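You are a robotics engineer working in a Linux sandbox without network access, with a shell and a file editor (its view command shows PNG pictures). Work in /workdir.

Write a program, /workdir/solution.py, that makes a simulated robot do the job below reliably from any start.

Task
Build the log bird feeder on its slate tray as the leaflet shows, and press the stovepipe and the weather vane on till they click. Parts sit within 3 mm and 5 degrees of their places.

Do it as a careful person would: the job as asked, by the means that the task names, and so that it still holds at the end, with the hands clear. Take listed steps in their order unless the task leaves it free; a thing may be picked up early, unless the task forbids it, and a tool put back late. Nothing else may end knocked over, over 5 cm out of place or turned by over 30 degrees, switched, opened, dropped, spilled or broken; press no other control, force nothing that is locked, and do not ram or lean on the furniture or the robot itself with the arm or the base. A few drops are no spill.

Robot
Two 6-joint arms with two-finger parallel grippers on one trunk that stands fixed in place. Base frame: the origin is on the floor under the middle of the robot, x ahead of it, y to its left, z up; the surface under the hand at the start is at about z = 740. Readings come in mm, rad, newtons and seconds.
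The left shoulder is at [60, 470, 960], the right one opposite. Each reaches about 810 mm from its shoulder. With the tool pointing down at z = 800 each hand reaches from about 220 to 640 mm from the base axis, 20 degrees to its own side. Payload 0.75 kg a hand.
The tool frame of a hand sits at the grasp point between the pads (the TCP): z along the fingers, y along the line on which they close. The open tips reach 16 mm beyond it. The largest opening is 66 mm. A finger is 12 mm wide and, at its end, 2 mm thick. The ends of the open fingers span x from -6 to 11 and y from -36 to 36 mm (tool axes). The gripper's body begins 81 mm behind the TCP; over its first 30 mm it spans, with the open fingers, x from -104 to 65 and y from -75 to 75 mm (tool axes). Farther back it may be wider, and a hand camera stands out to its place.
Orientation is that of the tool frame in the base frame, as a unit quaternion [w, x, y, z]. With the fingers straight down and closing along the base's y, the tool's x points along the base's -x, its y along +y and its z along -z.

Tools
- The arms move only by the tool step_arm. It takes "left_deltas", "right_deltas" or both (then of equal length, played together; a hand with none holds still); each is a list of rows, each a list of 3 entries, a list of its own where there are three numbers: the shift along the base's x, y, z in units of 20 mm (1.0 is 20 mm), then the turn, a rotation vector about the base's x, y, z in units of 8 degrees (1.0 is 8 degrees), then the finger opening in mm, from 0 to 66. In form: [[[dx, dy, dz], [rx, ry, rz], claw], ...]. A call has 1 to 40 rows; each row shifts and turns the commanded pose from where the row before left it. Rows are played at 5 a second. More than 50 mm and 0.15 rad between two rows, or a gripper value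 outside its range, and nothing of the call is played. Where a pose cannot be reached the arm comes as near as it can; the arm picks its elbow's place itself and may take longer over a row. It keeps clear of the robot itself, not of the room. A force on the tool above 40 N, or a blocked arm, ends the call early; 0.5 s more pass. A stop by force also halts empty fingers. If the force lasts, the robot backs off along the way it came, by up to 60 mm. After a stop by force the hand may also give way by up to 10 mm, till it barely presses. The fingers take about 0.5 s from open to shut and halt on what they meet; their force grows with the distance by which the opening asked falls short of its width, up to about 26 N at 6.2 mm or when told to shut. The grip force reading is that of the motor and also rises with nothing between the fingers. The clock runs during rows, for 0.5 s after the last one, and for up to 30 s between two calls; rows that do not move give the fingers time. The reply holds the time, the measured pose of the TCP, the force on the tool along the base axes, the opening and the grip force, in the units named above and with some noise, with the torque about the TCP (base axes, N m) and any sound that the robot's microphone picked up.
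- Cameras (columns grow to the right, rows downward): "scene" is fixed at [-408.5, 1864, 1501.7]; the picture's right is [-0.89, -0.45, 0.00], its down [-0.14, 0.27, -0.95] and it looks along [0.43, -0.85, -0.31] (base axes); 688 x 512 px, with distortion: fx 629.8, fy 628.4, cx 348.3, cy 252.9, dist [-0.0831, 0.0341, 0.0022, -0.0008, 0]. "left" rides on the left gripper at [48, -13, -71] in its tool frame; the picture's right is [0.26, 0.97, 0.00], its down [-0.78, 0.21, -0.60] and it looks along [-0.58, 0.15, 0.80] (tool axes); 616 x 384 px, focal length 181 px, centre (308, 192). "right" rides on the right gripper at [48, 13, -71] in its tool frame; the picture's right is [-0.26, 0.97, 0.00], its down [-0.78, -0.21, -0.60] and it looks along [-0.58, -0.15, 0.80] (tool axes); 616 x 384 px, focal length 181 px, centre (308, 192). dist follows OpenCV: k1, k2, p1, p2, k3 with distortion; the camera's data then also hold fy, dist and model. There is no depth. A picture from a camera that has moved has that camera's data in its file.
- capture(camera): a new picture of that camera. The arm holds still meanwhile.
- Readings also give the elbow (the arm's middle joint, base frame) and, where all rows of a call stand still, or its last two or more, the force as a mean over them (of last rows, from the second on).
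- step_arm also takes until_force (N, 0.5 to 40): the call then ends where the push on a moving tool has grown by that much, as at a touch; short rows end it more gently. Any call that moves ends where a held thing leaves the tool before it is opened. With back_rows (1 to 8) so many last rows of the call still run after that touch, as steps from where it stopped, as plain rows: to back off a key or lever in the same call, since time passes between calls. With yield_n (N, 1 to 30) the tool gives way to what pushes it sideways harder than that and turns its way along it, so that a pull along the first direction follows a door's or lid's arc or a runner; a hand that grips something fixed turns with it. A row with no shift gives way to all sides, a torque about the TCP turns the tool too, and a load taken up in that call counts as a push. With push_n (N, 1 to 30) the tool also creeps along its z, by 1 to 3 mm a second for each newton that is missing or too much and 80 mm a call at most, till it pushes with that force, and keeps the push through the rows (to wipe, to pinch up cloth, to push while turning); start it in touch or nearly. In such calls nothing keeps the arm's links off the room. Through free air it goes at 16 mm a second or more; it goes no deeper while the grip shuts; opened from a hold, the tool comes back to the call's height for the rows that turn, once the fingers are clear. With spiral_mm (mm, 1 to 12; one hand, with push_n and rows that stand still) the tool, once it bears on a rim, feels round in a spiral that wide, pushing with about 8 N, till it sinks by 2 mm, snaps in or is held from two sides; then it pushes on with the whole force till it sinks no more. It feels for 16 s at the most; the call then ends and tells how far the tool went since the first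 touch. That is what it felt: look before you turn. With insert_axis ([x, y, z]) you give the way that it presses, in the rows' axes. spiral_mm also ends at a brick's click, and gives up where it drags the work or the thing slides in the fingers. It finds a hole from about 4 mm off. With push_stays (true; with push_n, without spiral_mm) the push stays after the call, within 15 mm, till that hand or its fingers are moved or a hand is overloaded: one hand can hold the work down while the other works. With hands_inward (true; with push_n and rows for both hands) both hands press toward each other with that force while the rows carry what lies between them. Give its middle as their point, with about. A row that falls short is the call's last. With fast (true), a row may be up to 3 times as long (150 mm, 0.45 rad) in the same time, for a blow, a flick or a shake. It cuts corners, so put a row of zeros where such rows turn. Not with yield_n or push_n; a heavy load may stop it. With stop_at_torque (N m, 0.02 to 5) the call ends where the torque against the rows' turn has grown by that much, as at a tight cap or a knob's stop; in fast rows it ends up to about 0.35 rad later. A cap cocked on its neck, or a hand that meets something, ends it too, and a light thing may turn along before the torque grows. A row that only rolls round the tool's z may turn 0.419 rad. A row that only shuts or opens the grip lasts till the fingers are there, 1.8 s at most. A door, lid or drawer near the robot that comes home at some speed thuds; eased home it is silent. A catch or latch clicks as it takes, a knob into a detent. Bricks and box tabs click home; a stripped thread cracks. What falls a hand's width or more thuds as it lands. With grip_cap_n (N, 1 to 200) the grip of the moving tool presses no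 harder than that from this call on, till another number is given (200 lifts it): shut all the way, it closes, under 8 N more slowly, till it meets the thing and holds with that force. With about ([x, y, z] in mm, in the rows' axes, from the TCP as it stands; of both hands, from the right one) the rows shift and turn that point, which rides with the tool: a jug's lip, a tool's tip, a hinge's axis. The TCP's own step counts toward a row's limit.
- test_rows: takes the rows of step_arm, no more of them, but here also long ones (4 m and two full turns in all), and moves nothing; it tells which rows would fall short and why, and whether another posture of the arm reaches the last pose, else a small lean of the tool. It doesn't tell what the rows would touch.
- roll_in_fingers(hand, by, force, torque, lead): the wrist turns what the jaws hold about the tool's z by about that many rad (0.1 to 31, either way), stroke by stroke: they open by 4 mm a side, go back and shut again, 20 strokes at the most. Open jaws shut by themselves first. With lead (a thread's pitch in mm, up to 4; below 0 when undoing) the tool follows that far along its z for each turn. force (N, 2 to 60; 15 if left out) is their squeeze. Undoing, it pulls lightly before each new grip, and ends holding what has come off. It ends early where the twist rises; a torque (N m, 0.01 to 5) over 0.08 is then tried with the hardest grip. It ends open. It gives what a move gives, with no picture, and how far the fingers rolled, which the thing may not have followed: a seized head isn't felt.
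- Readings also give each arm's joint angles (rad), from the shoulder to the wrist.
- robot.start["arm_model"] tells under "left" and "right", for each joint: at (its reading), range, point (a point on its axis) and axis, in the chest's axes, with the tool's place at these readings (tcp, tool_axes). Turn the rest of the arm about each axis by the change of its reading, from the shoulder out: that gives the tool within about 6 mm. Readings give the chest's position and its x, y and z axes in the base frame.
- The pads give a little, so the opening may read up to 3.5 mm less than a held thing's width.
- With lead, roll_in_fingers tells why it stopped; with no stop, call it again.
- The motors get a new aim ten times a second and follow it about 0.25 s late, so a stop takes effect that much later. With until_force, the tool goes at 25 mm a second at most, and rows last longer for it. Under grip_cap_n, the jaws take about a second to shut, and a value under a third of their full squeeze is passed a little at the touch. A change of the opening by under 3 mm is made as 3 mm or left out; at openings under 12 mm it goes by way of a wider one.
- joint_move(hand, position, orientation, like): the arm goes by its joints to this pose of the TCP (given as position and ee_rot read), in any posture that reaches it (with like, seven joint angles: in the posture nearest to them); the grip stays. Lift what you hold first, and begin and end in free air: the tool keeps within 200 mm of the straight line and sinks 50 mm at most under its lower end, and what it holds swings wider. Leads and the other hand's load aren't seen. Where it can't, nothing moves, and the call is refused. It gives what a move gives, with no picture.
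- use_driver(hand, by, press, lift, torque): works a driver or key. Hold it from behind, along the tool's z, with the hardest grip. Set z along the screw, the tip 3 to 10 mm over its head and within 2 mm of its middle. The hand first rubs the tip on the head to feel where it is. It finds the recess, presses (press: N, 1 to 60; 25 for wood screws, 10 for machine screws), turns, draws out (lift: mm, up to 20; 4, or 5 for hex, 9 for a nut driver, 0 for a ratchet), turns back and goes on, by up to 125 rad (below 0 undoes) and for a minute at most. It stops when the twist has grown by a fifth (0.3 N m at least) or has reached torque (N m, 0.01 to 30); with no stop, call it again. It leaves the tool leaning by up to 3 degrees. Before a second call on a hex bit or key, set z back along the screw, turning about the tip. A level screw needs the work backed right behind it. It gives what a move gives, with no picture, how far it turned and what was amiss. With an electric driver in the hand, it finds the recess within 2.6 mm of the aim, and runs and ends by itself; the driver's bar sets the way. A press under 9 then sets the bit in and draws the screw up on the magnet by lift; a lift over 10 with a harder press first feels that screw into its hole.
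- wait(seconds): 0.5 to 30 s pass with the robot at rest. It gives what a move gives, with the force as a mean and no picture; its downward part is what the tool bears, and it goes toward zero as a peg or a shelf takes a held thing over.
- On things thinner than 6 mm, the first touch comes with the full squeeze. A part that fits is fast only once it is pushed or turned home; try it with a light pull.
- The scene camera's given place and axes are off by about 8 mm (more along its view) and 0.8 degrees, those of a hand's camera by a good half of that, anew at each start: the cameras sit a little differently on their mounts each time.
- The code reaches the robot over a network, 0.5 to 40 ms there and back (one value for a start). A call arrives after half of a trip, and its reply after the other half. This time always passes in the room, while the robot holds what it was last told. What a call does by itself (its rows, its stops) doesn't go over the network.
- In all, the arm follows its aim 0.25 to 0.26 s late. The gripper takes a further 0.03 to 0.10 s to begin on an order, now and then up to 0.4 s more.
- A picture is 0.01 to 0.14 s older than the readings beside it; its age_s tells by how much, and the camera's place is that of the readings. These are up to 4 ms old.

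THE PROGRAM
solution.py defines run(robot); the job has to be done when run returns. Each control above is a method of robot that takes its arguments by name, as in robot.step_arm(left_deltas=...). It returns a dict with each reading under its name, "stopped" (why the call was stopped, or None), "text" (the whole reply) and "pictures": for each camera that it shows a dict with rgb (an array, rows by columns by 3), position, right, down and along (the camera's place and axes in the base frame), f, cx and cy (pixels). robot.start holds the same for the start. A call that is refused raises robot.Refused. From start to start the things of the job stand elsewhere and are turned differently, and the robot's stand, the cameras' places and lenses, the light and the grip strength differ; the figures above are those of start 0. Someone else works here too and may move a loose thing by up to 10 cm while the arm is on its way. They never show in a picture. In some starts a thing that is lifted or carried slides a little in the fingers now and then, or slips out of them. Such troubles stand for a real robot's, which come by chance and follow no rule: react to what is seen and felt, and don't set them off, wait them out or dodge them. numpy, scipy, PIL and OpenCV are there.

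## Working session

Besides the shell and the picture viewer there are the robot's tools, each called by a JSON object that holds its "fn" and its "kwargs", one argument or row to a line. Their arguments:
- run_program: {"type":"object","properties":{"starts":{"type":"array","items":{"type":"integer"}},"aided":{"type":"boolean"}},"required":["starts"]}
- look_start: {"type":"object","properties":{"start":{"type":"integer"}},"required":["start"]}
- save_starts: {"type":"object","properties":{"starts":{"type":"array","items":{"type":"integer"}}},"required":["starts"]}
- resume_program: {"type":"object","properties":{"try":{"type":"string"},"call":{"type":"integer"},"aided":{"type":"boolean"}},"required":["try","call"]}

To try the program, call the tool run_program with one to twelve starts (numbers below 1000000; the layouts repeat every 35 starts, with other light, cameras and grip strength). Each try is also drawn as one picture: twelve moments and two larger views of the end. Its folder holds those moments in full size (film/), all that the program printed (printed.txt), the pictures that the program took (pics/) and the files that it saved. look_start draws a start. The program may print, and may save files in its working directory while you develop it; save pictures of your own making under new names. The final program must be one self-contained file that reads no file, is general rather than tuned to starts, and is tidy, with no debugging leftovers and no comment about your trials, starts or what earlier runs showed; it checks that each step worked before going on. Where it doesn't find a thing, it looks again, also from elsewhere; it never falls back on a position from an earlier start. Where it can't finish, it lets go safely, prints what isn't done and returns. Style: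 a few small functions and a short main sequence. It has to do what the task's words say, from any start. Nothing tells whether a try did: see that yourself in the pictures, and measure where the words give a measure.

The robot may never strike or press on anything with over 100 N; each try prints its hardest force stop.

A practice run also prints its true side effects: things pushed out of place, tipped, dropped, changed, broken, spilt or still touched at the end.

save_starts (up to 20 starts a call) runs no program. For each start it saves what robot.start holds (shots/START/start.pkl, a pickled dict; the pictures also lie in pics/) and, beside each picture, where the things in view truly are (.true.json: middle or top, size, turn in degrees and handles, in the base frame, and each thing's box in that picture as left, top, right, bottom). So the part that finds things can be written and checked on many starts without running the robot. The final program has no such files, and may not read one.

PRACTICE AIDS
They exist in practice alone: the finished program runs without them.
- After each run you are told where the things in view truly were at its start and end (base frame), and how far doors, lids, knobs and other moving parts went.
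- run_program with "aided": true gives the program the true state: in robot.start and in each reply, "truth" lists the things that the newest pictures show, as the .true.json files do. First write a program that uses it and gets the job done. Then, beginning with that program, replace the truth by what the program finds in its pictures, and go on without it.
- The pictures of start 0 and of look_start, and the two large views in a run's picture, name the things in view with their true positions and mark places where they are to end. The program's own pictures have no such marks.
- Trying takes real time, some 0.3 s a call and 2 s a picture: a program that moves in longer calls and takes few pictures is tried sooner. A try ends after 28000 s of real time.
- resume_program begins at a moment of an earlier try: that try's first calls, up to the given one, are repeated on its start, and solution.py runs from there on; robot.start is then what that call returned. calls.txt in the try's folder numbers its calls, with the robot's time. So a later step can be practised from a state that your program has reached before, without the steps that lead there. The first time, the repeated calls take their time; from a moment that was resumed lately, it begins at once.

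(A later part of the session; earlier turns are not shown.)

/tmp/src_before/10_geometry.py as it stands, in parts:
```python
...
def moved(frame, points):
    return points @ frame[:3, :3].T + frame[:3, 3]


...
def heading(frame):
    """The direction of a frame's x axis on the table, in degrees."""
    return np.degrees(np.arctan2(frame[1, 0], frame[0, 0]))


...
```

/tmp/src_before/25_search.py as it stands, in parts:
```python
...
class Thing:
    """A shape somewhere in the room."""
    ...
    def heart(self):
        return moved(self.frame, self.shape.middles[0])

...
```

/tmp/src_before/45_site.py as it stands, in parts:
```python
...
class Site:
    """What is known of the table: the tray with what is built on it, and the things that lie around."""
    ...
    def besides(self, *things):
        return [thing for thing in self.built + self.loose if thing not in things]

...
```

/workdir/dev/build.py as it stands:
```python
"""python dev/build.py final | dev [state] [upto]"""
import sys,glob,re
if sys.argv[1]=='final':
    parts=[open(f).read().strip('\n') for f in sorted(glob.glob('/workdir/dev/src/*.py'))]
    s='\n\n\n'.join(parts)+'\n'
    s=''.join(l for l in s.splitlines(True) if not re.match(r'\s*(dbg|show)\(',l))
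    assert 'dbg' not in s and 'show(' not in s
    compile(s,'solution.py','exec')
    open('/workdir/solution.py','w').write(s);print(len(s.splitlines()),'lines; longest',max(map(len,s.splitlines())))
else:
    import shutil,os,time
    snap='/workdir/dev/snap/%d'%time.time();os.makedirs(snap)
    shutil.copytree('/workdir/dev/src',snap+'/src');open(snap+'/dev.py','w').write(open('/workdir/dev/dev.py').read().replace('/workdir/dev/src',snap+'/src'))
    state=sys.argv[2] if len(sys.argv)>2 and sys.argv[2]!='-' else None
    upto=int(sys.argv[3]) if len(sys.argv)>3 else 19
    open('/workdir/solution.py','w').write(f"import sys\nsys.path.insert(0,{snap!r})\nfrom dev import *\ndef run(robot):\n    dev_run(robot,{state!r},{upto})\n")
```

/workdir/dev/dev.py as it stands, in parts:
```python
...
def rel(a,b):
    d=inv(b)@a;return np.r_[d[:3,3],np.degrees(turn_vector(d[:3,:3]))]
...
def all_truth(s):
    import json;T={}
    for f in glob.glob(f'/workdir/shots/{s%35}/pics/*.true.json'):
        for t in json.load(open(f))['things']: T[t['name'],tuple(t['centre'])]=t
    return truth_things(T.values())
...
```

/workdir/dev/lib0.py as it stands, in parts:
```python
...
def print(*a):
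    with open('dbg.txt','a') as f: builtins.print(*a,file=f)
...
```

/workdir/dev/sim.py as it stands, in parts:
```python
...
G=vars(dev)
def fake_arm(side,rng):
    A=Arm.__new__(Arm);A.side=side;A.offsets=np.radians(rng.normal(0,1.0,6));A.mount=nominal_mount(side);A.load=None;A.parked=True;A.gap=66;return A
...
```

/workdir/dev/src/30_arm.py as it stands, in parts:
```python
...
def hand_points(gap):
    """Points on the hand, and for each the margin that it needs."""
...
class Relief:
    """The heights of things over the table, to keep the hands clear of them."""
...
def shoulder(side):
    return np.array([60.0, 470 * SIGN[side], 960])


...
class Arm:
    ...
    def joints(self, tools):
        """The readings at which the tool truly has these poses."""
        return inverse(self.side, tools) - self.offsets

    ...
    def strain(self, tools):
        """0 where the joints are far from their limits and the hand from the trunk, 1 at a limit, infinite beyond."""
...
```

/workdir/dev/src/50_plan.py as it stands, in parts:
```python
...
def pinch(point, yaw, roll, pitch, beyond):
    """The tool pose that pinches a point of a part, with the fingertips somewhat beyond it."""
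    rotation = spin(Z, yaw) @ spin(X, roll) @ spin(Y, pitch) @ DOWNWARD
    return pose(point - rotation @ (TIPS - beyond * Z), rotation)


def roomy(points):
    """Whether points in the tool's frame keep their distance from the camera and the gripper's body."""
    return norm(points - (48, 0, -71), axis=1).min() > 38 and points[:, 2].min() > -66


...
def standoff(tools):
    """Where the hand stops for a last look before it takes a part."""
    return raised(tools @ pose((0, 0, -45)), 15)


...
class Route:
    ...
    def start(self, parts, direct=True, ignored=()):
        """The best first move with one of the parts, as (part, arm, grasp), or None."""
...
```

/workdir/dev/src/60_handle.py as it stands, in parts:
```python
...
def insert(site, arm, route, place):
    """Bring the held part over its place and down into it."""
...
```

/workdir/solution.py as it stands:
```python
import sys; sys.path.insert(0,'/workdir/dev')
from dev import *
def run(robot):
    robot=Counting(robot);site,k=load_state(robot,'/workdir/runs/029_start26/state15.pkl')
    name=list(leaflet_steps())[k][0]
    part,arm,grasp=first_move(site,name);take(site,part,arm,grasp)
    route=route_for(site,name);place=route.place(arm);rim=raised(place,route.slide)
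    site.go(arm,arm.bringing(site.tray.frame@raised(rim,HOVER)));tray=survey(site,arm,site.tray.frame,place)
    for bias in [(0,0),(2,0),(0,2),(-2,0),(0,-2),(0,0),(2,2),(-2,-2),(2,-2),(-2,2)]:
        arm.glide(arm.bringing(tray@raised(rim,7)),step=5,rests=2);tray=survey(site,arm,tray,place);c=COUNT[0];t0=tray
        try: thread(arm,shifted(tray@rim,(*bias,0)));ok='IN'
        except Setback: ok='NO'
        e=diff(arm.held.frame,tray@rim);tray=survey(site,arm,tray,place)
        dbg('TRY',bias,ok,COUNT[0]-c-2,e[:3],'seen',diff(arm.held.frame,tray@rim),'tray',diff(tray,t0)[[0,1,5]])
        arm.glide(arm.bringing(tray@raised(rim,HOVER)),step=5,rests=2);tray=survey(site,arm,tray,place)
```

```bash
cd /workdir; cat > dev/t_plan.py <<'EOF'
import sys; sys.path.insert(0,'/workdir/dev')
from sim import *
G['dbg']=print
n=20
rng=np.random.default_rng([n,0]);L=[Thing(*t) for t in pickle.load(open(f'/workdir/dev/layout{n}.pkl','rb'))]
site=Site([fake_arm(s,rng) for s in SIGN],L[0].frame);v=min(L,key=lambda t:norm(t.heart[:2]-(650,39)));site.loose=[L[1],v];print(heading(v.frame))
opts=list(product((0,20,-20,35,-35,50,-50),(0,180),(0,15,-15,28,-28,40,-40,50,-50),(0,12,-12,24,-24,36,-36,45,-45),(0,22,-22,37,-37,43,-43,49,-49,56,-56,62,-62)))
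H=np.array([pinch((s,0,-3+abs(r)/10),y+k,r,p,4) for s,y,k,r,p in opts]);tools=v.frame@H
P,M=hand_points(36);rel=Relief(site.besides(v))
for arm in site.arms:
    st=np.maximum(arm.strain(tools),arm.strain(standoff(tools)));ok=np.flatnonzero(np.isfinite(st));d=rel.dip(tools[ok],P,M)
    print(arm.side,len(ok),(d<2).sum())
    c=np.array([abs(o[0])/12+abs(o[2])/5+abs(o[3])/6+(o[4]/45)**2 for o in opts])[ok]+100*(d>2)+d/10
    for j in np.argsort(c)[:8]: i=ok[j];print('   ',opts[i],tools[i,:3,2],'strain %.2f'%st[i],'dip %.1f'%d[j],roomy(moved(inv(H[i]),v.shape.filling)),arm.joints(tools[i]))
EOF
python dev/t_plan.py; python - <<'EOF'
import pickle
s=pickle.load(open('/workdir/shots/0/start.pkl','rb'))
print([j['range'] for j in s['arm_model']['left']['joints']] if 'joints' in s['arm_model']['left'] else s['arm_model']['left'])
EOF
```

```text
62.5297622179957
left 152 1
    (50, 0, -40, -36, -22) [ 0.55 -0.36 -0.75] strain 0.94 dip 0.9 True [-0.55  1.19  0.66 -0.03  0.51 -1.04]
    (50, 0, 0, -45, 0) [ 0.63 -0.33 -0.71] strain 0.95 dip 24.2 True [-0.57  1.15  0.78  0.18  0.38 -1.8 ]
    (20, 180, -15, 45, 0) [ 0.52 -0.48 -0.71] strain 0.81 dip 24.4 True [-0.57  1.17  0.74 -0.29  0.42  1.96]
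    (50, 180, 0, 45, 0) [ 0.63 -0.33 -0.71] strain 0.91 dip 32.8 True [-0.58  1.15  0.78  0.2   0.39  1.31]
    (35, 0, 0, -45, 0) [ 0.63 -0.33 -0.71] strain 0.87 dip 46.2 True [-0.6   1.16  0.77  0.22  0.39 -1.86]
    (35, 180, 0, 45, 0) [ 0.63 -0.33 -0.71] strain 0.82 dip 54.1 True [-0.61  1.16  0.75  0.24  0.4   1.26]
    (35, 180, -15, 45, 0) [ 0.52 -0.48 -0.71] strain 0.77 dip 24.2 True [-0.54  1.16  0.75 -0.34  0.42  2.02]
    (20, 0, -15, -45, 0) [ 0.52 -0.48 -0.71] strain 0.86 dip 42.7 True [-0.56  1.18  0.72 -0.31  0.43 -1.16]
right 0 0
{'at': [0.86708, 0.06842, 0.0, 1.44932, -0.00052, 1.63642, 0.86638], 'range': [[-3.05433, 3.05433], [-1.81514, 1.22173], [0.0, 0.0], [0.03491, 3.10669], [-3.05433, 3.05433], [-1.8326, 2.19911], [-3.05433, 3.05433]], 'point': [[60.0, 470.0, -48.0], [60.0, 470.0, 0.0], [60.0, 470.0, 0.0], [111.7, 409.1, 295.2], [240.9, 256.8, 305.9], [305.5, 180.7, 311.2], [304.8, 181.7, 206.4]], 'axis': [[0.0, 0.0, -1.0], [0.7624, 0.647, 0.0], [0.0, 0.0, 0.0], [0.7624, 0.647, 0.0], [-0.6461, 0.7614, -0.0532], [0.7624, 0.6471, 0.0006], [0.0075, -0.0098, 0.9999]], 'slides': [False, False, False, False, False, False, False], 'tcp': [304.1, 182.6, 111.5], 'tool_axes': [[-1.0, -0.0002, 0.0067], [-0.0001, 1.0, 0.0098], [-0.0067, 0.0098, -0.9999]]}
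```

```bash
cd /workdir; cat > dev/t_plan.py <<'EOF'
import sys; sys.path.insert(0,'/workdir/dev')
from sim import *
for s in range(35):
    T=all_truth(s);r=[]
    for n,F in T:
        d=min(norm(F[:2,3]-shoulder(k)[:2]) for k in SIGN)
        if d>640:
            k=min(SIGN,key=lambda k:norm(F[:2,3]-shoulder(k)[:2]));b=np.degrees(np.arctan2(*(F[:2,3]-shoulder(k)[:2])[::-1]))
            r.append(f"{n[:5]}({F[0,3]:.0f},{F[1,3]:.0f}) r{d:.0f} a{abs((heading(F)-b+90)%180-90):.0f}")
    print(s,len(T),' '.join(r))
EOF
python dev/t_plan.py
```

```text
0 16 perch(645,-123) r680 a58 short(634,120) r672 a48
1 16 short(637,48) r715 a81 long (713,271) r683 a79
2 16 
3 16 short(602,-43) r690 a19 short(713,238) r693 a55 short(611,138) r643 a46
4 16 long (618,123) r657 a31 short(729,235) r709 a3
5 15 green(589,-49) r676 a60
6 16 green(582,-50) r670 a53
7 16 short(719,352) r669 a76
8 16 short(591,102) r646 a65
9 16 short(614,-73) r682 a53
10 16 perch(586,-78) r656 a57 long (763,288) r726 a72 green(630,-141) r658 a58
11 16 perch(651,-74) r711 a63 short(703,375) r650 a81
12 16 long (720,285) r685 a10
13 15 green(587,9) r700 a64
14 16 long (680,306) r641 a66 short(580,-68) r657 a75
15 16 short(616,69) r686 a67 short(535,33) r645 a47
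16 16 perch(597,-117) r643 a82 short(700,280) r668 a26
17 16 
18 16 short(594,84) r659 a32 short(698,338) r652 a47
19 16 short(595,-48) r681 a54
20 16 short(657,226) r645 a75 short(648,38) r730 a82 long (703,324) r659 a14
21 16 short(661,217) r652 a73 short(713,378) r659 a53
22 16 short(584,91) r647 a61
23 15 short(590,40) r682 a25 short(684,305) r645 a67
24 16 perch(585,47) r674 a30
25 16 
26 16 perch(568,-76) r643 a44 short(755,335) r708 a86 short(612,141) r643 a57
27 16 short(652,148) r674 a52
28 16 perch(597,35) r691 a35 long (752,463) r692 a44
29 16 long (639,147) r663 a48 short(680,292) r645 a11
30 16 short(592,31) r690 a40 short(684,215) r674 a20
31 16 long (682,279) r651 a21 long (710,411) r653 a48
32 16 short(623,56) r699 a52
33 16 short(738,332) r692 a71 short(582,61) r663 a80
34 16 long (709,243) r688 a46
```

```bash
cd /workdir; cat > dev/t_plan.py <<'EOF'
import sys; sys.path.insert(0,'/workdir/dev')
from sim import *
G['dbg']=print
n=20
for seed in range(3):
  rng=np.random.default_rng([n,seed]);L=[Thing(*t) for t in pickle.load(open(f'/workdir/dev/layout{n}.pkl','rb'))]
  site=Site([fake_arm(s,rng) for s in SIGN],L[0].frame);v=min(L,key=lambda t:norm(t.heart[:2]-(650,39)));site.loose=[L[1],v]
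  opts=list(product((0,20,-20,35,-35,50,-50),(0,180),(0,15,-15,28,-28,40,-40),(24,-24,36,-36,42,-42),PITCHES))
  H=np.array([pinch((s,0,-3+abs(r)/7),y+k,r,p,4) for s,y,k,r,p in opts]);tools=v.frame@H
  P,M=hand_points(36);rel=Relief(site.besides(v))
  arm=site.arms[0]
  st=np.maximum(arm.strain(tools),arm.strain(standoff(tools)));ok=np.flatnonzero(np.isfinite(st));d=rel.dip(tools[ok],P,M)
  print(arm.side,len(ok),(d<2).sum())
  c=np.array([abs(o[0])/12+abs(o[2])/5+abs(o[3])/6+(o[4]/45)**2 for o in opts])[ok]+d.clip(0)
  for j in np.argsort(c)[:6]: i=ok[j];print('   ',opts[i],H[i,:3,1],'strain %.2f'%st[i],'dip %.1f'%d[j],arm.joints(tools[i]))
EOF
python dev/t_plan.py; grep -h "  start" runs/02*/dbg.txt runs/03*/dbg.txt | awk '{for(i=1;i<=NF;i++) if($i=="grasp" && $(i+1)>4) print}' | head -30
```

```text
left 164 1
    (50, 0, -40, -36, -22) [ 0.52  0.62 -0.59] strain 0.92 dip -0.6 [-0.55  1.19  0.66 -0.03  0.51 -1.04]
    (50, 180, 0, 42, -12) [-0.   -0.74  0.67] strain 0.88 dip 15.3 [-0.51  1.18  0.7  -0.39  0.51  1.89]
    (20, 0, 0, -42, 12) [ 0.    0.74 -0.67] strain 0.99 dip 18.7 [-0.55  1.2   0.66 -0.34  0.51 -1.33]
    (35, 180, 0, 42, -12) [-0.   -0.74  0.67] strain 0.91 dip 17.5 [-0.53  1.19  0.69 -0.36  0.5   1.84]
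    (50, 0, 0, -42, 12) [ 0.    0.74 -0.67] strain 0.93 dip 16.5 [-0.49  1.19  0.68 -0.4   0.52 -1.23]
    (50, 0, 0, -42, 0) [ 0.    0.74 -0.67] strain 0.83 dip 16.7 [-0.57  1.17  0.7   0.13  0.49 -1.75]
left 39 0
    (50, 0, 15, -42, 12) [-0.19  0.72 -0.67] strain 0.94 dip 20.9 [-0.57  1.19  0.79  0.07  0.43 -1.89]
    (20, 180, 40, 36, -49) [ 0.52 -0.62  0.59] strain 0.97 dip 19.8 [-0.53  1.18  0.95 -1.4   0.3   2.35]
    (50, 0, 15, -42, 22) [-0.19  0.72 -0.67] strain 0.94 dip 22.4 [-0.51  1.19  0.82 -0.48  0.4  -1.34]
    (50, 180, 15, 42, -22) [ 0.19 -0.72  0.67] strain 0.91 dip 24.1 [-0.52  1.19  0.82 -0.46  0.4   1.77]
    (35, 0, 15, -42, 22) [-0.19  0.72 -0.67] strain 0.96 dip 26.3 [-0.53  1.19  0.81 -0.44  0.4  -1.39]
    (50, 180, 28, 36, -30) [ 0.38 -0.71  0.59] strain 0.99 dip 24.7 [-0.52  1.2   0.79 -0.43  0.44  1.54]
left 25 0
    (50, 0, 15, -42, 12) [-0.19  0.72 -0.67] strain 0.97 dip 20.9 [-0.55  1.19  0.76  0.03  0.43 -1.9 ]
    (50, 0, 15, -42, 22) [-0.19  0.72 -0.67] strain 0.96 dip 22.4 [-0.48  1.19  0.79 -0.52  0.4  -1.35]
    (50, 180, 15, 42, -22) [ 0.19 -0.72  0.67] strain 0.94 dip 24.1 [-0.5   1.19  0.79 -0.49  0.4   1.76]
    (35, 0, 15, -42, 22) [-0.19  0.72 -0.67] strain 0.98 dip 26.3 [-0.51  1.2   0.79 -0.47  0.39 -1.41]
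    (35, 180, 15, 42, -22) [ 0.19 -0.72  0.67] strain 0.96 dip 28.0 [-0.52  1.19  0.78 -0.45  0.39  1.7 ]
    (50, 180, 28, 42, -37) [ 0.35 -0.66  0.67] strain 0.99 dip 34.0 [-0.47  1.18  0.9  -1.07  0.32  2.2 ]
  start perch [740.6 -459.8 746.1] right cost 11.4 grasp 6.0 staged
  start perch [740.3 -427.7 746.3] right cost 11.3 grasp 6.0 staged
  start perch [642.5 -123.4 746.3] right cost 9.6 grasp 4.2 staged
  start perch [642.7 -124.2 745.0] right cost 10.9 grasp 4.1 staged
  start perch [371.6 161.7 746.1] left cost 10.3 grasp 5.1 staged
  start perch [576.3 22.0 746.1] left cost 12.4 grasp 6.4 staged
  start perch [693.7 245.3 746.3] left cost 9.9 grasp 4.1 staged
  start perch [570.3 17.5 746.3] left cost 12.3 grasp 4.8 staged
  start perch [570.6 -11.8 746.4] right cost 17.2 grasp 9.4 staged
  start perch [644.5 -120.3 745.5] right cost 9.9 grasp 4.2 staged
  start perch [642.5 -123.7 745.1] right cost 10.5 grasp 4.1 staged
  start perch [644.2 -122.7 746.0] right cost 9.7 grasp 4.2 staged
  start short log [619.3 74.8 749.8] left cost 10.8 grasp 4.2 staged
  start perch [571.2 -77.6 743.6] right cost 10.2 grasp 4.4 staged
  start short log [760.4 330.8 751.1] left cost 16.8 grasp 9.1 staged
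```

```bash
cd /workdir; sed -i "/dbg('   astray'/d" dev/src/50_plan.py; python dev/build.py dev - 19
```

```text
(no output)
```

{"fn": "run_program", "kwargs": {
  "starts": [36,45,46,68,40,63]
}}

```text
start 36: the program ran to its end; ended at 965 s after 467 calls; force stops 0; side effects: feeder log20 is still touched; picture: runs/033_start36/film.png
truly, at the start (base frame, mm): birch perch middle [304.0, -19.0, 746.0], turned 81.0 degrees; birch perch middle [363.0, 27.0, 746.0], turned -98.0 degrees; long log middle [322.0, 413.0, 752.0], turned -92.0 degrees; long log middle [363.0, 368.0, 752.0], turned -91.0 degrees; short log middle [313.0, 170.0, 752.0], turned 69.0 degrees; short log middle [385.0, 188.0, 752.0], turned -83.0 degrees; long log middle [434.0, 352.0, 752.0], turned -79.0 degrees; long log middle [546.0, 338.0, 752.0], turned -74.0 degrees; short log middle [485.0, 204.0, 752.0], turned -89.0 degrees; short log middle [637.0, 48.0, 752.0], turned -117.0 degrees; long log middle [713.0, 271.0, 752.0], turned 84.0 degrees; long log middle [638.0, 418.0, 752.0], turned 94.0 degrees; short log middle [565.0, 188.0, 752.0], turned 88.0 degrees; short log middle [618.0, 264.0, 752.0], turned -78.0 degrees; red gable middle [510.0, -197.0, 789.0], turned -88.0 degrees; green gable middle [580.0, -247.0, 789.0], turned -84.0 degrees
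truly, at the end (base frame, mm): birch perch middle [504.0, -91.0, 776.0], turned 179.0 degrees; birch perch middle [506.0, 94.0, 776.0], turned 179.0 degrees; long log middle [470.0, 2.0, 766.0], turned 89.0 degrees; long log middle [470.0, 2.0, 790.0], turned 89.0 degrees; short log middle [504.0, -45.0, 778.0], turned 0.0 degrees; short log middle [385.0, 188.0, 752.0], turned -83.0 degrees; long log middle [291.0, 437.0, 1010.0], turned -179.0 degrees; long log middle [540.0, 1.0, 766.0], turned -91.0 degrees; short log middle [505.0, 45.0, 778.0], turned -1.0 degrees; short log middle [637.0, 48.0, 752.0], turned -117.0 degrees; long log middle [713.0, 271.0, 752.0], turned 84.0 degrees; long log middle [540.0, 1.0, 790.0], turned 89.0 degrees; short log middle [505.0, 46.0, 802.0], turned 180.0 degrees; short log middle [505.0, -44.0, 802.0], turned -1.0 degrees; red gable middle [510.0, -197.0, 789.0], turned -88.0 degrees; green gable middle [580.0, -247.0, 789.0], turned -84.0 degrees
FAILURE there is nowhere to put the long log

start 45: the program ran to its end; ended at 2052 s after 979 calls; force stops 0; side effects: none; picture: runs/033_start45/film.png
truly, at the start (base frame, mm): birch perch middle [311.0, -148.0, 746.0], turned 1.0 degrees; birch perch middle [586.0, -78.0, 746.0], turned 94.0 degrees; long log middle [253.0, 333.0, 752.0], turned -74.0 degrees; long log middle [322.0, 391.0, 752.0], turned -83.0 degrees; short log middle [286.0, -46.0, 752.0], turned 79.0 degrees; short log middle [341.0, 160.0, 752.0], turned 91.0 degrees; long log middle [502.0, 371.0, 752.0], turned -94.0 degrees; long log middle [389.0, 359.0, 752.0], turned -95.0 degrees; short log middle [294.0, 191.0, 752.0], turned -91.0 degrees; short log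 middle [397.0, 202.0, 752.0], turned -77.0 degrees; long log middle [559.0, 379.0, 752.0], turned 89.0 degrees; long log middle [763.0, 288.0, 752.0], turned 57.0 degrees; short log middle [465.0, 195.0, 752.0], turned -89.0 degrees; short log middle [587.0, 179.0, 752.0], turned -36.0 degrees; red gable middle [530.0, -227.0, 789.0], turned -85.0 degrees; green gable middle [630.0, -141.0, 789.0], turned -92.0 degrees
truly, at the end (base frame, mm): birch perch middle [456.0, -93.0, 776.0], turned 0.0 degrees; birch perch middle [455.0, 92.0, 776.0], turned 0.0 degrees; long log middle [491.0, -1.0, 814.0], turned 90.0 degrees; long log middle [420.0, 1.0, 790.0], turned 89.0 degrees; short log middle [456.0, -46.0, 778.0], turned 180.0 degrees; short log middle [456.0, 44.0, 778.0], turned 0.0 degrees; long log middle [420.0, -1.0, 766.0], turned -90.0 degrees; long log middle [490.0, -1.0, 766.0], turned -90.0 degrees; short log middle [456.0, -45.0, 802.0], turned 180.0 degrees; short log middle [456.0, 44.0, 802.0], turned 180.0 degrees; long log middle [491.0, 0.0, 790.0], turned 90.0 degrees; long log middle [800.0, 260.0, 752.0], turned 56.0 degrees; short log middle [465.0, 195.0, 752.0], turned -89.0 degrees; short log middle [587.0, 179.0, 752.0], turned -36.0 degrees; green gable middle [630.0, -141.0, 789.0], turned -92.0 degrees; shingled roof middle [320.0, -258.0, 773.0], turned 159.0 degrees
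FAILURE no long log was found

start 46: the program ran to its end; ended at 1334 s after 648 calls; force stops 0; side effects: none; picture: runs/033_start46/film.png
truly, at the start (base frame, mm): birch perch middle [352.0, -39.0, 746.0], turned -23.0 degrees; birch perch middle [651.0, -74.0, 746.0], turned 97.0 degrees; long log middle [427.0, 533.0, 752.0], turned 106.0 degrees; long log middle [380.0, 372.0, 752.0], turned -88.0 degrees; short log middle [315.0, 315.0, 752.0], turned -74.0 degrees; short log middle [356.0, 176.0, 752.0], turned 14.0 degrees; long log middle [437.0, 378.0, 752.0], turned -81.0 degrees; long log middle [496.0, 370.0, 752.0], turned -98.0 degrees; short log middle [316.0, 71.0, 752.0], turned 101.0 degrees; short log middle [425.0, 250.0, 752.0], turned -13.0 degrees; long log middle [554.0, 404.0, 752.0], turned -87.0 degrees; long log middle [615.0, 375.0, 752.0], turned -93.0 degrees; short log middle [703.0, 375.0, 752.0], turned -89.0 degrees; short log middle [551.0, 205.0, 752.0], turned -81.0 degrees; red gable middle [509.0, -253.0, 789.0], turned -96.0 degrees; green gable middle [559.0, -222.0, 789.0], turned -87.0 degrees
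truly, at the end (base frame, mm): birch perch middle [502.0, -92.0, 776.0], turned 0.0 degrees; birch perch middle [505.0, 94.0, 776.0], turned 179.0 degrees; long log middle [537.0, 1.0, 789.0], turned 89.0 degrees; long log middle [538.0, 0.0, 766.0], turned -91.0 degrees; short log middle [502.0, -43.0, 825.0], turned -1.0 degrees; short log middle [503.0, 47.0, 778.0], turned 179.0 degrees; long log middle [468.0, 2.0, 766.0], turned -91.0 degrees; long log middle [468.0, 3.0, 789.0], turned 89.0 degrees; short log middle [502.0, -44.0, 778.0], turned -1.0 degrees; short log middle [503.0, 47.0, 801.0], turned 179.0 degrees; long log middle [538.0, 2.0, 813.0], turned -91.0 degrees; long log middle [469.0, 2.0, 813.0], turned -90.0 degrees; short log middle [504.0, 47.0, 825.0], turned 180.0 degrees; short log middle [502.0, -44.0, 801.0], turned -1.0 degrees; red gable middle [469.0, 3.0, 875.0], turned -91.0 degrees; green gable middle [538.0, 2.0, 875.0], turned -91.0 degrees

start 68: the program ran to its end; ended at 1824 s after 859 calls; force stops 0; side effects: none; picture: runs/033_start68/film.png
truly, at the start (base frame, mm): birch perch middle [240.0, -58.0, 746.0], turned 87.0 degrees; birch perch middle [332.0, -46.0, 746.0], turned 117.0 degrees; long log middle [243.0, 300.0, 752.0], turned -85.0 degrees; long log middle [296.0, 405.0, 752.0], turned -88.0 degrees; short log middle [293.0, 120.0, 752.0], turned 160.0 degrees; short log middle [307.0, 224.0, 752.0], turned -91.0 degrees; long log middle [375.0, 406.0, 752.0], turned -90.0 degrees; long log middle [427.0, 403.0, 752.0], turned -89.0 degrees; short log middle [388.0, 261.0, 752.0], turned -98.0 degrees; short log middle [569.0, 222.0, 752.0], turned -75.0 degrees; long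 log middle [494.0, 362.0, 752.0], turned 95.0 degrees; long log middle [566.0, 503.0, 752.0], turned 105.0 degrees; short log middle [738.0, 332.0, 752.0], turned -83.0 degrees; short log middle [582.0, 61.0, 752.0], turned -118.0 degrees; red gable middle [456.0, -150.0, 789.0], turned -90.0 degrees; green gable middle [579.0, -167.0, 789.0], turned -97.0 degrees
truly, at the end (base frame, mm): birch perch middle [456.0, 142.0, 776.0], turned 0.0 degrees; birch perch middle [455.0, -44.0, 776.0], turned 180.0 degrees; long log middle [421.0, 48.0, 813.0], turned 90.0 degrees; long log middle [491.0, 49.0, 813.0], turned 90.0 degrees; short log middle [454.0, 93.0, 778.0], turned 0.0 degrees; short log middle [456.0, 3.0, 801.0], turned -180.0 degrees; long log middle [489.0, 48.0, 766.0], turned 90.0 degrees; long log middle [420.0, 48.0, 766.0], turned 90.0 degrees; short log middle [456.0, 93.0, 801.0], turned 180.0 degrees; short log middle [454.0, 3.0, 778.0], turned 0.0 degrees; long log middle [420.0, 48.0, 789.0], turned 90.0 degrees; long log middle [490.0, 48.0, 789.0], turned 90.0 degrees; short log middle [456.0, 3.0, 825.0], turned 0.0 degrees; short log middle [456.0, 93.0, 825.0], turned 180.0 degrees; red gable middle [421.0, 48.0, 875.0], turned -90.0 degrees; green gable middle [490.0, 48.0, 875.0], turned -90.0 degrees
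FAILURE no vane was found

start 40: the program ran to its end; ended at 537 s after 285 calls; force stops 0; side effects: feeder log40 is still touched; picture: runs/033_start40/film.png
truly, at the start (base frame, mm): birch perch middle [227.0, 23.0, 746.0], turned 93.0 degrees; birch perch middle [379.0, -132.0, 746.0], turned 42.0 degrees; long log middle [244.0, 424.0, 752.0], turned -93.0 degrees; long log middle [313.0, 420.0, 752.0], turned -94.0 degrees; short log middle [307.0, 80.0, 752.0], turned 144.0 degrees; short log middle [304.0, 270.0, 752.0], turned 137.0 degrees; long log middle [377.0, 412.0, 752.0], turned -87.0 degrees; long log middle [458.0, 422.0, 752.0], turned -92.0 degrees; short log middle [391.0, 259.0, 752.0], turned -84.0 degrees; short log middle [444.0, 249.0, 752.0], turned -90.0 degrees; long log middle [522.0, 449.0, 752.0], turned -84.0 degrees; long log middle [656.0, 397.0, 752.0], turned 111.0 degrees; short log middle [508.0, 290.0, 752.0], turned -87.0 degrees; short log middle [558.0, 231.0, 752.0], turned -84.0 degrees; red gable middle [517.0, -164.0, 789.0], turned -75.0 degrees; green gable middle [589.0, -50.0, 789.0], turned -81.0 degrees
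truly, at the end (base frame, mm): birch perch middle [456.0, 141.0, 776.0], turned -180.0 degrees; birch perch middle [457.0, -46.0, 776.0], turned 1.0 degrees; long log middle [244.0, 424.0, 752.0], turned -93.0 degrees; long log middle [313.0, 420.0, 752.0], turned -94.0 degrees; short log middle [307.0, 80.0, 752.0], turned 144.0 degrees; short log middle [304.0, 270.0, 752.0], turned 137.0 degrees; long log middle [377.0, 412.0, 752.0], turned -87.0 degrees; long log middle [493.0, 47.0, 766.0], turned -90.0 degrees; short log middle [391.0, 259.0, 752.0], turned -84.0 degrees; short log middle [444.0, 249.0, 752.0], turned -90.0 degrees; long log middle [295.0, 444.0, 1021.0], turned -179.0 degrees; long log middle [656.0, 397.0, 752.0], turned 111.0 degrees; short log middle [508.0, 290.0, 752.0], turned -87.0 degrees; short log middle [558.0, 231.0, 752.0], turned -84.0 degrees; red gable middle [517.0, -164.0, 789.0], turned -75.0 degrees; green gable middle [589.0, -50.0, 789.0], turned -81.0 degrees
FAILURE there is nowhere to put the long log

start 63: the program ran to its end; ended at 1225 s after 590 calls; force stops 1, the hardest at 51 N; side effects: none; picture: runs/033_start63/film.png
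truly, at the start (base frame, mm): birch perch middle [597.0, 35.0, 746.0], turned 106.0 degrees; birch perch middle [280.0, 52.0, 746.0], turned -102.0 degrees; long log middle [274.0, 399.0, 752.0], turned -85.0 degrees; long log middle [334.0, 443.0, 752.0], turned -97.0 degrees; short log middle [266.0, 253.0, 752.0], turned -98.0 degrees; short log middle [324.0, 274.0, 752.0], turned -92.0 degrees; long log middle [393.0, 432.0, 752.0], turned -92.0 degrees; long log middle [438.0, 422.0, 752.0], turned -87.0 degrees; short log middle [383.0, 268.0, 752.0], turned -87.0 degrees; short log middle [430.0, 262.0, 752.0], turned 94.0 degrees; long log middle [527.0, 488.0, 752.0], turned -115.0 degrees; long log middle [752.0, 463.0, 752.0], turned -45.0 degrees; short log middle [589.0, 199.0, 752.0], turned -94.0 degrees; short log middle [610.0, 339.0, 752.0], turned 75.0 degrees; red gable middle [453.0, -154.0, 789.0], turned -101.0 degrees; green gable middle [537.0, -206.0, 789.0], turned -76.0 degrees
truly, at the end (base frame, mm): birch perch middle [456.0, 139.0, 776.0], turned 1.0 degrees; birch perch middle [459.0, -47.0, 776.0], turned -179.0 degrees; long log middle [493.0, 47.0, 813.0], turned 91.0 degrees; long log middle [423.0, 45.0, 789.0], turned -89.0 degrees; short log middle [458.0, 91.0, 801.0], turned -179.0 degrees; short log middle [459.0, 0.0, 778.0], turned -179.0 degrees; long log middle [493.0, 46.0, 766.0], turned 91.0 degrees; long log middle [423.0, 47.0, 766.0], turned -89.0 degrees; short log middle [458.0, 91.0, 778.0], turned -179.0 degrees; short log middle [459.0, 1.0, 801.0], turned -179.0 degrees; long log middle [493.0, 46.0, 789.0], turned 91.0 degrees; long log middle [423.0, 45.0, 813.0], turned -89.0 degrees; short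 log middle [459.0, 1.0, 825.0], turned 1.0 degrees; short log middle [458.0, 91.0, 825.0], turned 1.0 degrees; red gable middle [423.0, 46.0, 875.0], turned -89.0 degrees; shingled roof middle [458.0, 46.0, 882.0], turned -90.0 degrees
```

```bash
cd /workdir; for s in 46 63 68; do echo == $s; grep "SETBACK\|perch \[\|nudged\|stage \|FAIL\|END\|heard\|lost\|final\|stopped" runs/033_start$s/dbg.txt | cut -c1-170 | head -60; done
```

```text
== 46
  start perch [357.5 -38.3 745.3] right cost 0.0 grasp 0.0 direct
    nudged -1 right [0.3 -0.6 -0.3 0.0 -0.0 -0.0]
    perch [1.8 1.5]
  start perch [655.5 -72.6 746.2] right cost 17.4 grasp 9.1 staged
  stage [296.9 6.6 746.0] 111.02
  start perch [299.2 8.9 746.0] left cost 0.3 grasp 0.1 direct
    nudged -1 left [-1.4 -0.4 -1.1 0.0 0.0 0.0]
    perch [6.5 6.5]
    nudged 1 left [2.7 -0.6 5.0 -0.2 -0.6 -0.3]
    perch [6.0 6.2]
    nudged -1 left [-1.4 -0.7 -2.0 0.2 0.3 0.1]
    perch [6.2 6.2]
    nudged 1 left [4.7 0.9 4.8 -0.4 -0.5 0.1]
    perch [6.5 6.5]
  SETBACK the perch does not lie in its cradles
  start perch [509.4 94.0 776.0] left cost 3.8 grasp 0.0 direct
    nudged -1 left [0.7 0.3 -3.3 0.2 -0.2 -0.1]
    perch [2.8 2.5]
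  stage [301.0 73.8 751.8] -129.69
      [573] heard=snap
  stage [268.7 -176.0 748.0] -130.41
  stage [460.8 -323.7 740.0] -118.08
  SETBACK the vane has moved
      [640] heard=snap
END call 642 t 1860 cpu 114
  final roof 0.92 [-0.1 0.1 -0.3 -0.2 -0.2 0.1]
  final pipe 0.87 [-0.5 -0.5 -1.0 0.4 -0.1 0.0]
  final vane 0.82 [-0.4 -0.6 0.1 -0.5 0.0 1.2]
  final roof 0.89 [-0.3 -0.4 -0.1 1.1 -0.5 -0.1]
  final pipe 0.65 [-0.2 0.5 -0.8 0.3 0.5 0.1]
  final vane 0.82 [0.3 -0.5 0.1 -0.5 -0.8 2.0]
== 63
  start perch [285.8 48.7 745.7] right cost 0.4 grasp 0.1 direct
    nudged -1 right [0.5 -0.9 -0.7 -0.0 0.2 0.1]
    perch [1.8 1.8]
  start perch [603.0 33.9 746.0] left cost 11.2 grasp 4.8 staged
  stage [498.0 230.4 746.0] 67.64
  start perch [497.8 230.2 746.0] left cost 0.0 grasp 0.0 direct
    nudged -1 left [0.0 1.3 -1.4 -0.2 -0.1 0.0]
    perch [3.0 3.2]
  stage [293.8 114.4 806.0] 81.00
  SETBACK the roof is not on its pins
      [508] stopped=stopped in row 1 (right hand): the force on the tool passed its limit at 51 N (the readings are from after the stop); the commanded pose is now the me
  SETBACK stopped in row 1 (right hand): the force on the tool passed its limit at 51 N (the readings are from after the stop); the commanded pose is now the measured one
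      [539] heard=snap
  stage [476.6 -269.7 740.0] -40.02
      [581] heard=snap
END call 584 t 1591 cpu 110
  final roof 0.82 [0.1 0.3 -0.1 -0.6 0.1 -0.2]
  final pipe 0.75 [-0.7 0.2 -1.1 0.2 0.2 0.1]
  final vane 0.83 [-0.4 -0.2 -0.2 -0.0 0.3 -0.3]
  final roof 0.82 [0.0 -0.3 0.2 0.3 -0.2 -0.5]
  final pipe 0.77 [0.1 0.1 -0.8 0.2 0.3 -0.0]
  final vane 0.76 [0.6 -0.0 0.1 -0.0 -0.5 0.6]
== 68
  start perch [329.3 -45.1 745.9] right cost 0.4 grasp 0.1 direct
    nudged -1 right [0.5 -0.4 -0.4 -0.0 0.1 0.3]
    perch [1.5 1.8]
  start perch [237.8 -57.2 746.9] left cost 5.6 grasp 2.0 direct
    nudged -1 left [-0.3 -0.2 -0.0 0.1 -0.1 -0.5]
    perch [2.5 2.2]
  stage [364.3 269.8 751.8] -7.48
  stage [445.9 361.8 751.8] -161.50
  SETBACK the roof is not on its pins
  stage [301.8 -120.0 806.0] -73.41
      [539] heard=snap
    lost vane [584.9 -34.1 747.9]
  SETBACK no vane can be reached
    lost vane [584.5 -34.1 748.1]
  SETBACK no vane can be reached
    lost vane [585.2 -33.8 747.6]
  SETBACK no vane can be reached
    lost vane [584.0 -31.2 748.0]
  SETBACK no vane can be reached
    lost vane [584.2 -31.6 747.3]
  SETBACK no vane can be reached
FAILURE no vane was found
```

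```bash
cd /workdir; for s in 36 40; do echo == $s; grep "SETBACK\|perch \[\|stage \|FAIL\|END\|heard\|lost\|final\|stopped" runs/033_start$s/dbg.txt | cut -c1-170; tail -n 32 runs/033_start$s/dbg.txt | cut -c1-150; done
```

```text
== 36
  start perch [298.4 -17.5 745.8] right cost 0.4 grasp 0.0 direct
    perch [2.2 2.8]
  start perch [355.8 27.6 746.2] left cost 0.0 grasp 0.0 direct
    refound perch [295.8 44.6 746.9] 0.58
  SETBACK the perch is not where it was
  start perch [295.8 44.6 746.9] left cost 0.0 grasp 0.0 direct
    refound perch [266.7 116.0 745.8] 0.38
    lost perch [295.8 44.6 746.9]
  SETBACK the perch is not where it was
  start perch [279.9 47.1 745.3] left cost 0.0 grasp 0.0 direct
    perch [12.2 5.2]
    perch [11.5 5.2]
    perch [11.5 5.5]
    perch [12.5 6.0]
  SETBACK the perch does not lie in its cradles
  start perch [498.6 95.4 776.0] left cost 1.6 grasp 0.0 direct
    perch [2.0 2.2]
      [161] stopped=stopped in row 6 (left hand): the held thing left the tool; the commanded pose is now the measured one
  SETBACK stopped in row 6 (left hand): the held thing left the tool; the commanded pose is now the measured one
      [198] stopped=stopped in row 7 (left hand): the held thing left the tool; the commanded pose is now the measured one
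  SETBACK stopped in row 7 (left hand): the held thing left the tool; the commanded pose is now the measured one
  stage [501.9 390.1 751.8] -75.57
  stage [477.9 300.9 751.8] 85.86
  SETBACK the long log was taken badly
  SETBACK the long log is not on its pins
  SETBACK the long log is not on its pins
FAILURE there is nowhere to put the long log
    sight 0.89 [0.2 0.3 0.2 -0.0 -0.1 0.1]
      thread 0 [0.0 0.0 -8.0] [-0.0 -3.6 6.2]
      thread 1 [0.0 2.5 -8.0] [-0.8 0.5 6.0]
      thread 2 [0.3 2.4 -8.0] [-0.7 0.8 5.7]
      thread 3 [0.5 2.1 -8.0] [2.5 -2.4 5.5]
      thread 4 [-0.3 2.9 -8.0] [-1.3 1.7 5.7]
      thread 5 [0.1 2.3 -8.0] [1.3 -1.7 5.0]
    load 0.62 [0.9 0.0 -0.7 -0.9 -1.2 -0.8]
    sight 0.87 [-0.3 0.0 0.3 0.0 0.1 -0.1]
      thread 6 [-0.3 2.8 -8.0] [-0.4 0.2 6.4]
      thread 7 [-0.0 2.7 -8.0] [-2.2 3.0 5.8]
      thread 8 [0.6 1.8 -8.0] [1.2 -3.1 5.1]
      thread 9 [0.3 2.8 -8.0] [0.3 0.1 5.5]
      thread 10 [0.2 2.7 -8.0] [-0.2 0.4 5.0]
      thread 11 [0.3 2.6 -8.0] [2.4 -3.2 5.0]
    load 0.68 [0.7 0.0 -0.7 -0.0 -1.2 -0.0]
    sight 0.88 [0.3 -0.1 0.1 -0.0 0.0 0.0]
      thread 12 [-0.4 3.5 -8.0] [-2.6 3.5 6.2]
      thread 13 [1.4 1.1 -8.0] [1.6 -1.0 5.2]
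      thread 14 [0.9 1.4 -8.0] [3.7 -4.1 5.0]
      thread 15 [-0.2 2.6 -8.0] [-2.2 4.1 5.2]
      thread 16 [0.5 1.4 -8.0] [0.5 -2.3 4.7]
      thread 17 [0.3 2.1 -8.0] [2.6 -3.2 5.2]
    load 0.65 [0.9 0.1 -0.9 -0.3 -0.7 -0.4]
    sight 0.89 [0.2 -0.0 -0.2 0.0 0.2 -0.1]
      thread 18 [-0.5 3.0 -8.0] [-8.1 5.4 4.6]
      thread 19 [5.2 -0.7 -8.0] [-6.4 -8.9 -16.6]
    load 0.60 [-0.0 0.1 -0.1 0.8 -0.2 0.0]
    sight 0.82 [0.1 0.2 0.5 0.0 -0.1 -0.1]
    threaded [-8.6 8.0 -16.5 0.2 -0.7 -0.1]
  SETBACK the long log is not on its pins
FAILURE there is nowhere to put the long log
== 40
  start perch [381.3 -135.8 745.8] right cost 0.0 grasp 0.0 direct
    perch [2.2 2.0]
  start perch [228.7 14.9 745.6] left cost 8.5 grasp 4.0 staged
    perch [2.5 3.0]
  SETBACK the fingers missed the long log
    lost long log [526.1 444.2 751.9]
  SETBACK the long log is not where it was
  SETBACK the long log did not go on
  SETBACK the long log is not on its pins
  stage [434.0 382.8 751.8] -94.83
  SETBACK the long log did not go on
  SETBACK the long log did not go on
FAILURE there is nowhere to put the long log
      thread 0 [0.0 0.0 -8.0] [2.0 -2.2 7.2]
      thread 1 [-1.4 1.5 -8.0] [0.7 -1.0 6.1]
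      thread 2 [-1.6 1.9 -8.0] [0.9 -1.1 6.1]
      thread 3 [-1.9 2.2 -8.0] [0.9 -1.0 6.0]
      thread 4 [-2.1 2.5 -8.0] [0.2 1.2 5.9]
      thread 5 [-2.2 2.1 -8.0] [0.7 0.4 6.0]
    load 0.95 [0.1 -0.1 -1.2 -1.0 -0.8 -0.1]
    sight 0.79 [0.1 -0.2 -0.8 -0.1 -0.0 0.0]
      thread 6 [-2.4 2.0 -8.0] [3.0 -1.7 8.1]
      thread 7 [-4.5 3.2 -8.0] [-2.2 2.6 8.0]
      thread 8 [-3.9 2.4 -8.0] [-0.3 -1.5 7.7]
      thread 9 [-3.8 2.9 -8.0] [0.7 0.5 7.6]
      thread 10 [-4.0 2.8 -8.0] [-0.9 2.0 7.4]
      thread 11 [-3.7 2.2 -8.0] [0.5 -0.3 7.2]
    load 0.94 [0.2 -0.1 -1.6 -0.5 -0.8 0.0]
    sight 0.83 [0.1 -0.7 0.4 0.1 0.1 0.0]
      thread 12 [-3.9 2.3 -8.0] [0.4 1.5 8.3]
      thread 13 [-4.1 1.2 -8.0] [-0.7 1.9 7.9]
      thread 14 [-3.9 0.6 -8.0] [0.5 -2.5 7.2]
      thread 15 [-4.1 1.4 -8.0] [-2.1 2.7 7.2]
      thread 16 [-3.5 0.6 -8.0] [-0.7 -2.1 7.1]
      thread 17 [-3.2 1.2 -8.0] [1.9 -2.8 6.5]
    load 0.95 [-0.1 -0.2 -1.5 -1.8 -0.7 -0.1]
    sight 0.80 [0.1 -0.2 0.1 0.0 -0.1 0.1]
      thread 18 [-3.8 2.1 -8.0] [-1.5 3.4 7.9]
      thread 19 [-2.8 -0.3 -8.0] [1.5 -5.4 7.3]
      thread 20 [-3.2 1.3 -8.0] [1.5 -0.1 7.0]
      thread 21 [-3.7 1.3 -8.0] [-1.3 3.6 7.0]
      thread 22 [-3.3 0.2 -8.0] [1.3 -4.6 6.3]
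      thread 23 [-3.7 1.6 -8.0] [0.8 3.7 6.3]
  SETBACK the long log did not go on
FAILURE there is nowhere to put the long log
```

```bash
cd /workdir; grep -n -B12 -A26 "fingers missed" runs/033_start40/dbg.txt | cut -c1-160 | grep -v "settle\|thread "; ls runs/033_start40/shown | sed -n 18,36p | tr '\n' ' '; cat dev/sh.py dev/z.py
```

```text
61-    sight 0.85 [-0.2 0.1 -0.6 -0.0 0.1 0.0]
62-    threaded [-0.6 0.3 -7.1 0.0 -0.4 0.1]
63-      lower [-0.2 0.2 45.4 -0.1 0.1 0.0]
64-      lower [-0.6 0.3 22.6 -0.2 0.2 0.1]
65-      lower [-0.4 0.3 -0.8 -0.1 0.2 0.1]
66-    sight 0.83 [0.3 0.4 -1.2 0.2 -0.1 0.1]
67-    inspect 0.90 [-0.5 -0.3 0.7 -0.1 -0.1 0.1]
68-STEP 3 long log call 128 t 316 cpu 41
69-  start long log [526.0 444.4 751.9] left cost 2.9 grasp 0.0 direct
70-    look 0.94 [-0.2 -0.0 -0.1 -0.0 -0.0 -0.2]
72-    gap 0.00 [-1.1 0.1 1.9 -0.1 0.1 0.0]
73:  SETBACK the fingers missed the long log
74-  start long log [526.1 444.2 751.9] left cost 2.9 grasp 0.0 direct
75-    look 0.00 [-0.0 0.0 -0.0 -0.0 0.0 0.0]
76-    lost long log [526.1 444.2 751.9]
77-  SETBACK the long log is not where it was
78-   search long log 1 ((0.91 (557.00 539.00)))
79-  start long log [557.4 539.0 751.5] left cost 2.9 grasp 0.0 direct
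80-    look 0.95 [-0.4 0.4 0.6 -0.0 -0.2 0.0]
83-    gap 22.40 [0.5 0.5 1.5 -0.2 -0.2 0.0]
84-    load 0.88 [-1.6 0.5 0.4 -0.7 -0.3 0.0]
85-    load 1.00 [-0.1 -0.0 1.3 1.5 0.4 -0.0]
86-    sight 0.73 [0.4 -0.3 -4.2 0.0 0.5 -0.0]
87-    load 0.99 [-0.0 0.1 -0.1 0.2 0.2 -0.1]
88-    sight 0.70 [3.0 0.3 -4.1 -0.2 0.5 -0.2]
89-    load 0.96 [0.1 -0.1 -0.1 -0.1 -0.4 0.1]
90-    sight 0.71 [0.8 0.2 -0.5 -0.1 0.2 -0.1]
97-    load 0.97 [0.1 -0.0 -0.7 -0.5 -1.3 -0.2]
98-    sight 0.74 [-0.2 -0.2 -0.3 0.0 -0.1 0.1]
0094_load.pkl 0096_load.jpg 0096_load.pkl 0096_sight.jpg 0096_sight.pkl 0101_sight.jpg 0101_sight.pkl 0106_perch.jpg 0106_perch.pkl 0106_sight.jpg 0106_sight.pkl 0108_pick.jpg 0108_pick.pkl 0112_load.jpg 0112_load.pkl 0114_load.jpg 0114_load.pkl 0114_sight.jpg 0114_sight.pkl import sys,glob,cv2,numpy as np
run=glob.glob(f'/workdir/runs/{sys.argv[1]}')[0]
fs=[f for p in sys.argv[2:] for f in sorted(glob.glob(f'{run}/shown/*{p}*.jpg'))]
ims=[cv2.imread(f) for f in fs];c=2 if len(ims)<=6 else 3
if c==3: ims=[cv2.resize(i,None,fx=.8,fy=.8,interpolation=cv2.INTER_AREA) for i in ims]
while len(ims)%c: ims.append(ims[0]*0)
cv2.imwrite('/tmp/a.png',np.vstack([np.hstack(ims[i:i+c]) for i in range(0,len(ims),c)]))
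import sys; sys.path.insert(0,'/workdir/dev')
from dev import *
def zoom(path,s=4,half=(80,60),overlay=True):
    v,T,O=load_shown(path);c=v.pixels(T[-1].heart)
    x0,y0=int(np.clip(c[0]-half[0],0,616-2*half[0])),int(np.clip(c[1]-half[1],0,384-2*half[1]))
    return draw(v,T if overlay else [],O,s=s,roi=(x0,y0,x0+2*half[0],y0+2*half[1]),gain=1.15,text=path[-18:-4])
if __name__=='__main__':
    o=sys.argv[1]=='o'
    fs=[f for p in sys.argv[2:] for f in sorted(glob.glob('/workdir/runs/%s/shown/*%s*.pkl'%tuple(p.split(':'))))]
    sheet([zoom(f,s=2.4,half=(90,90),overlay=o) for f in fs],3)
```

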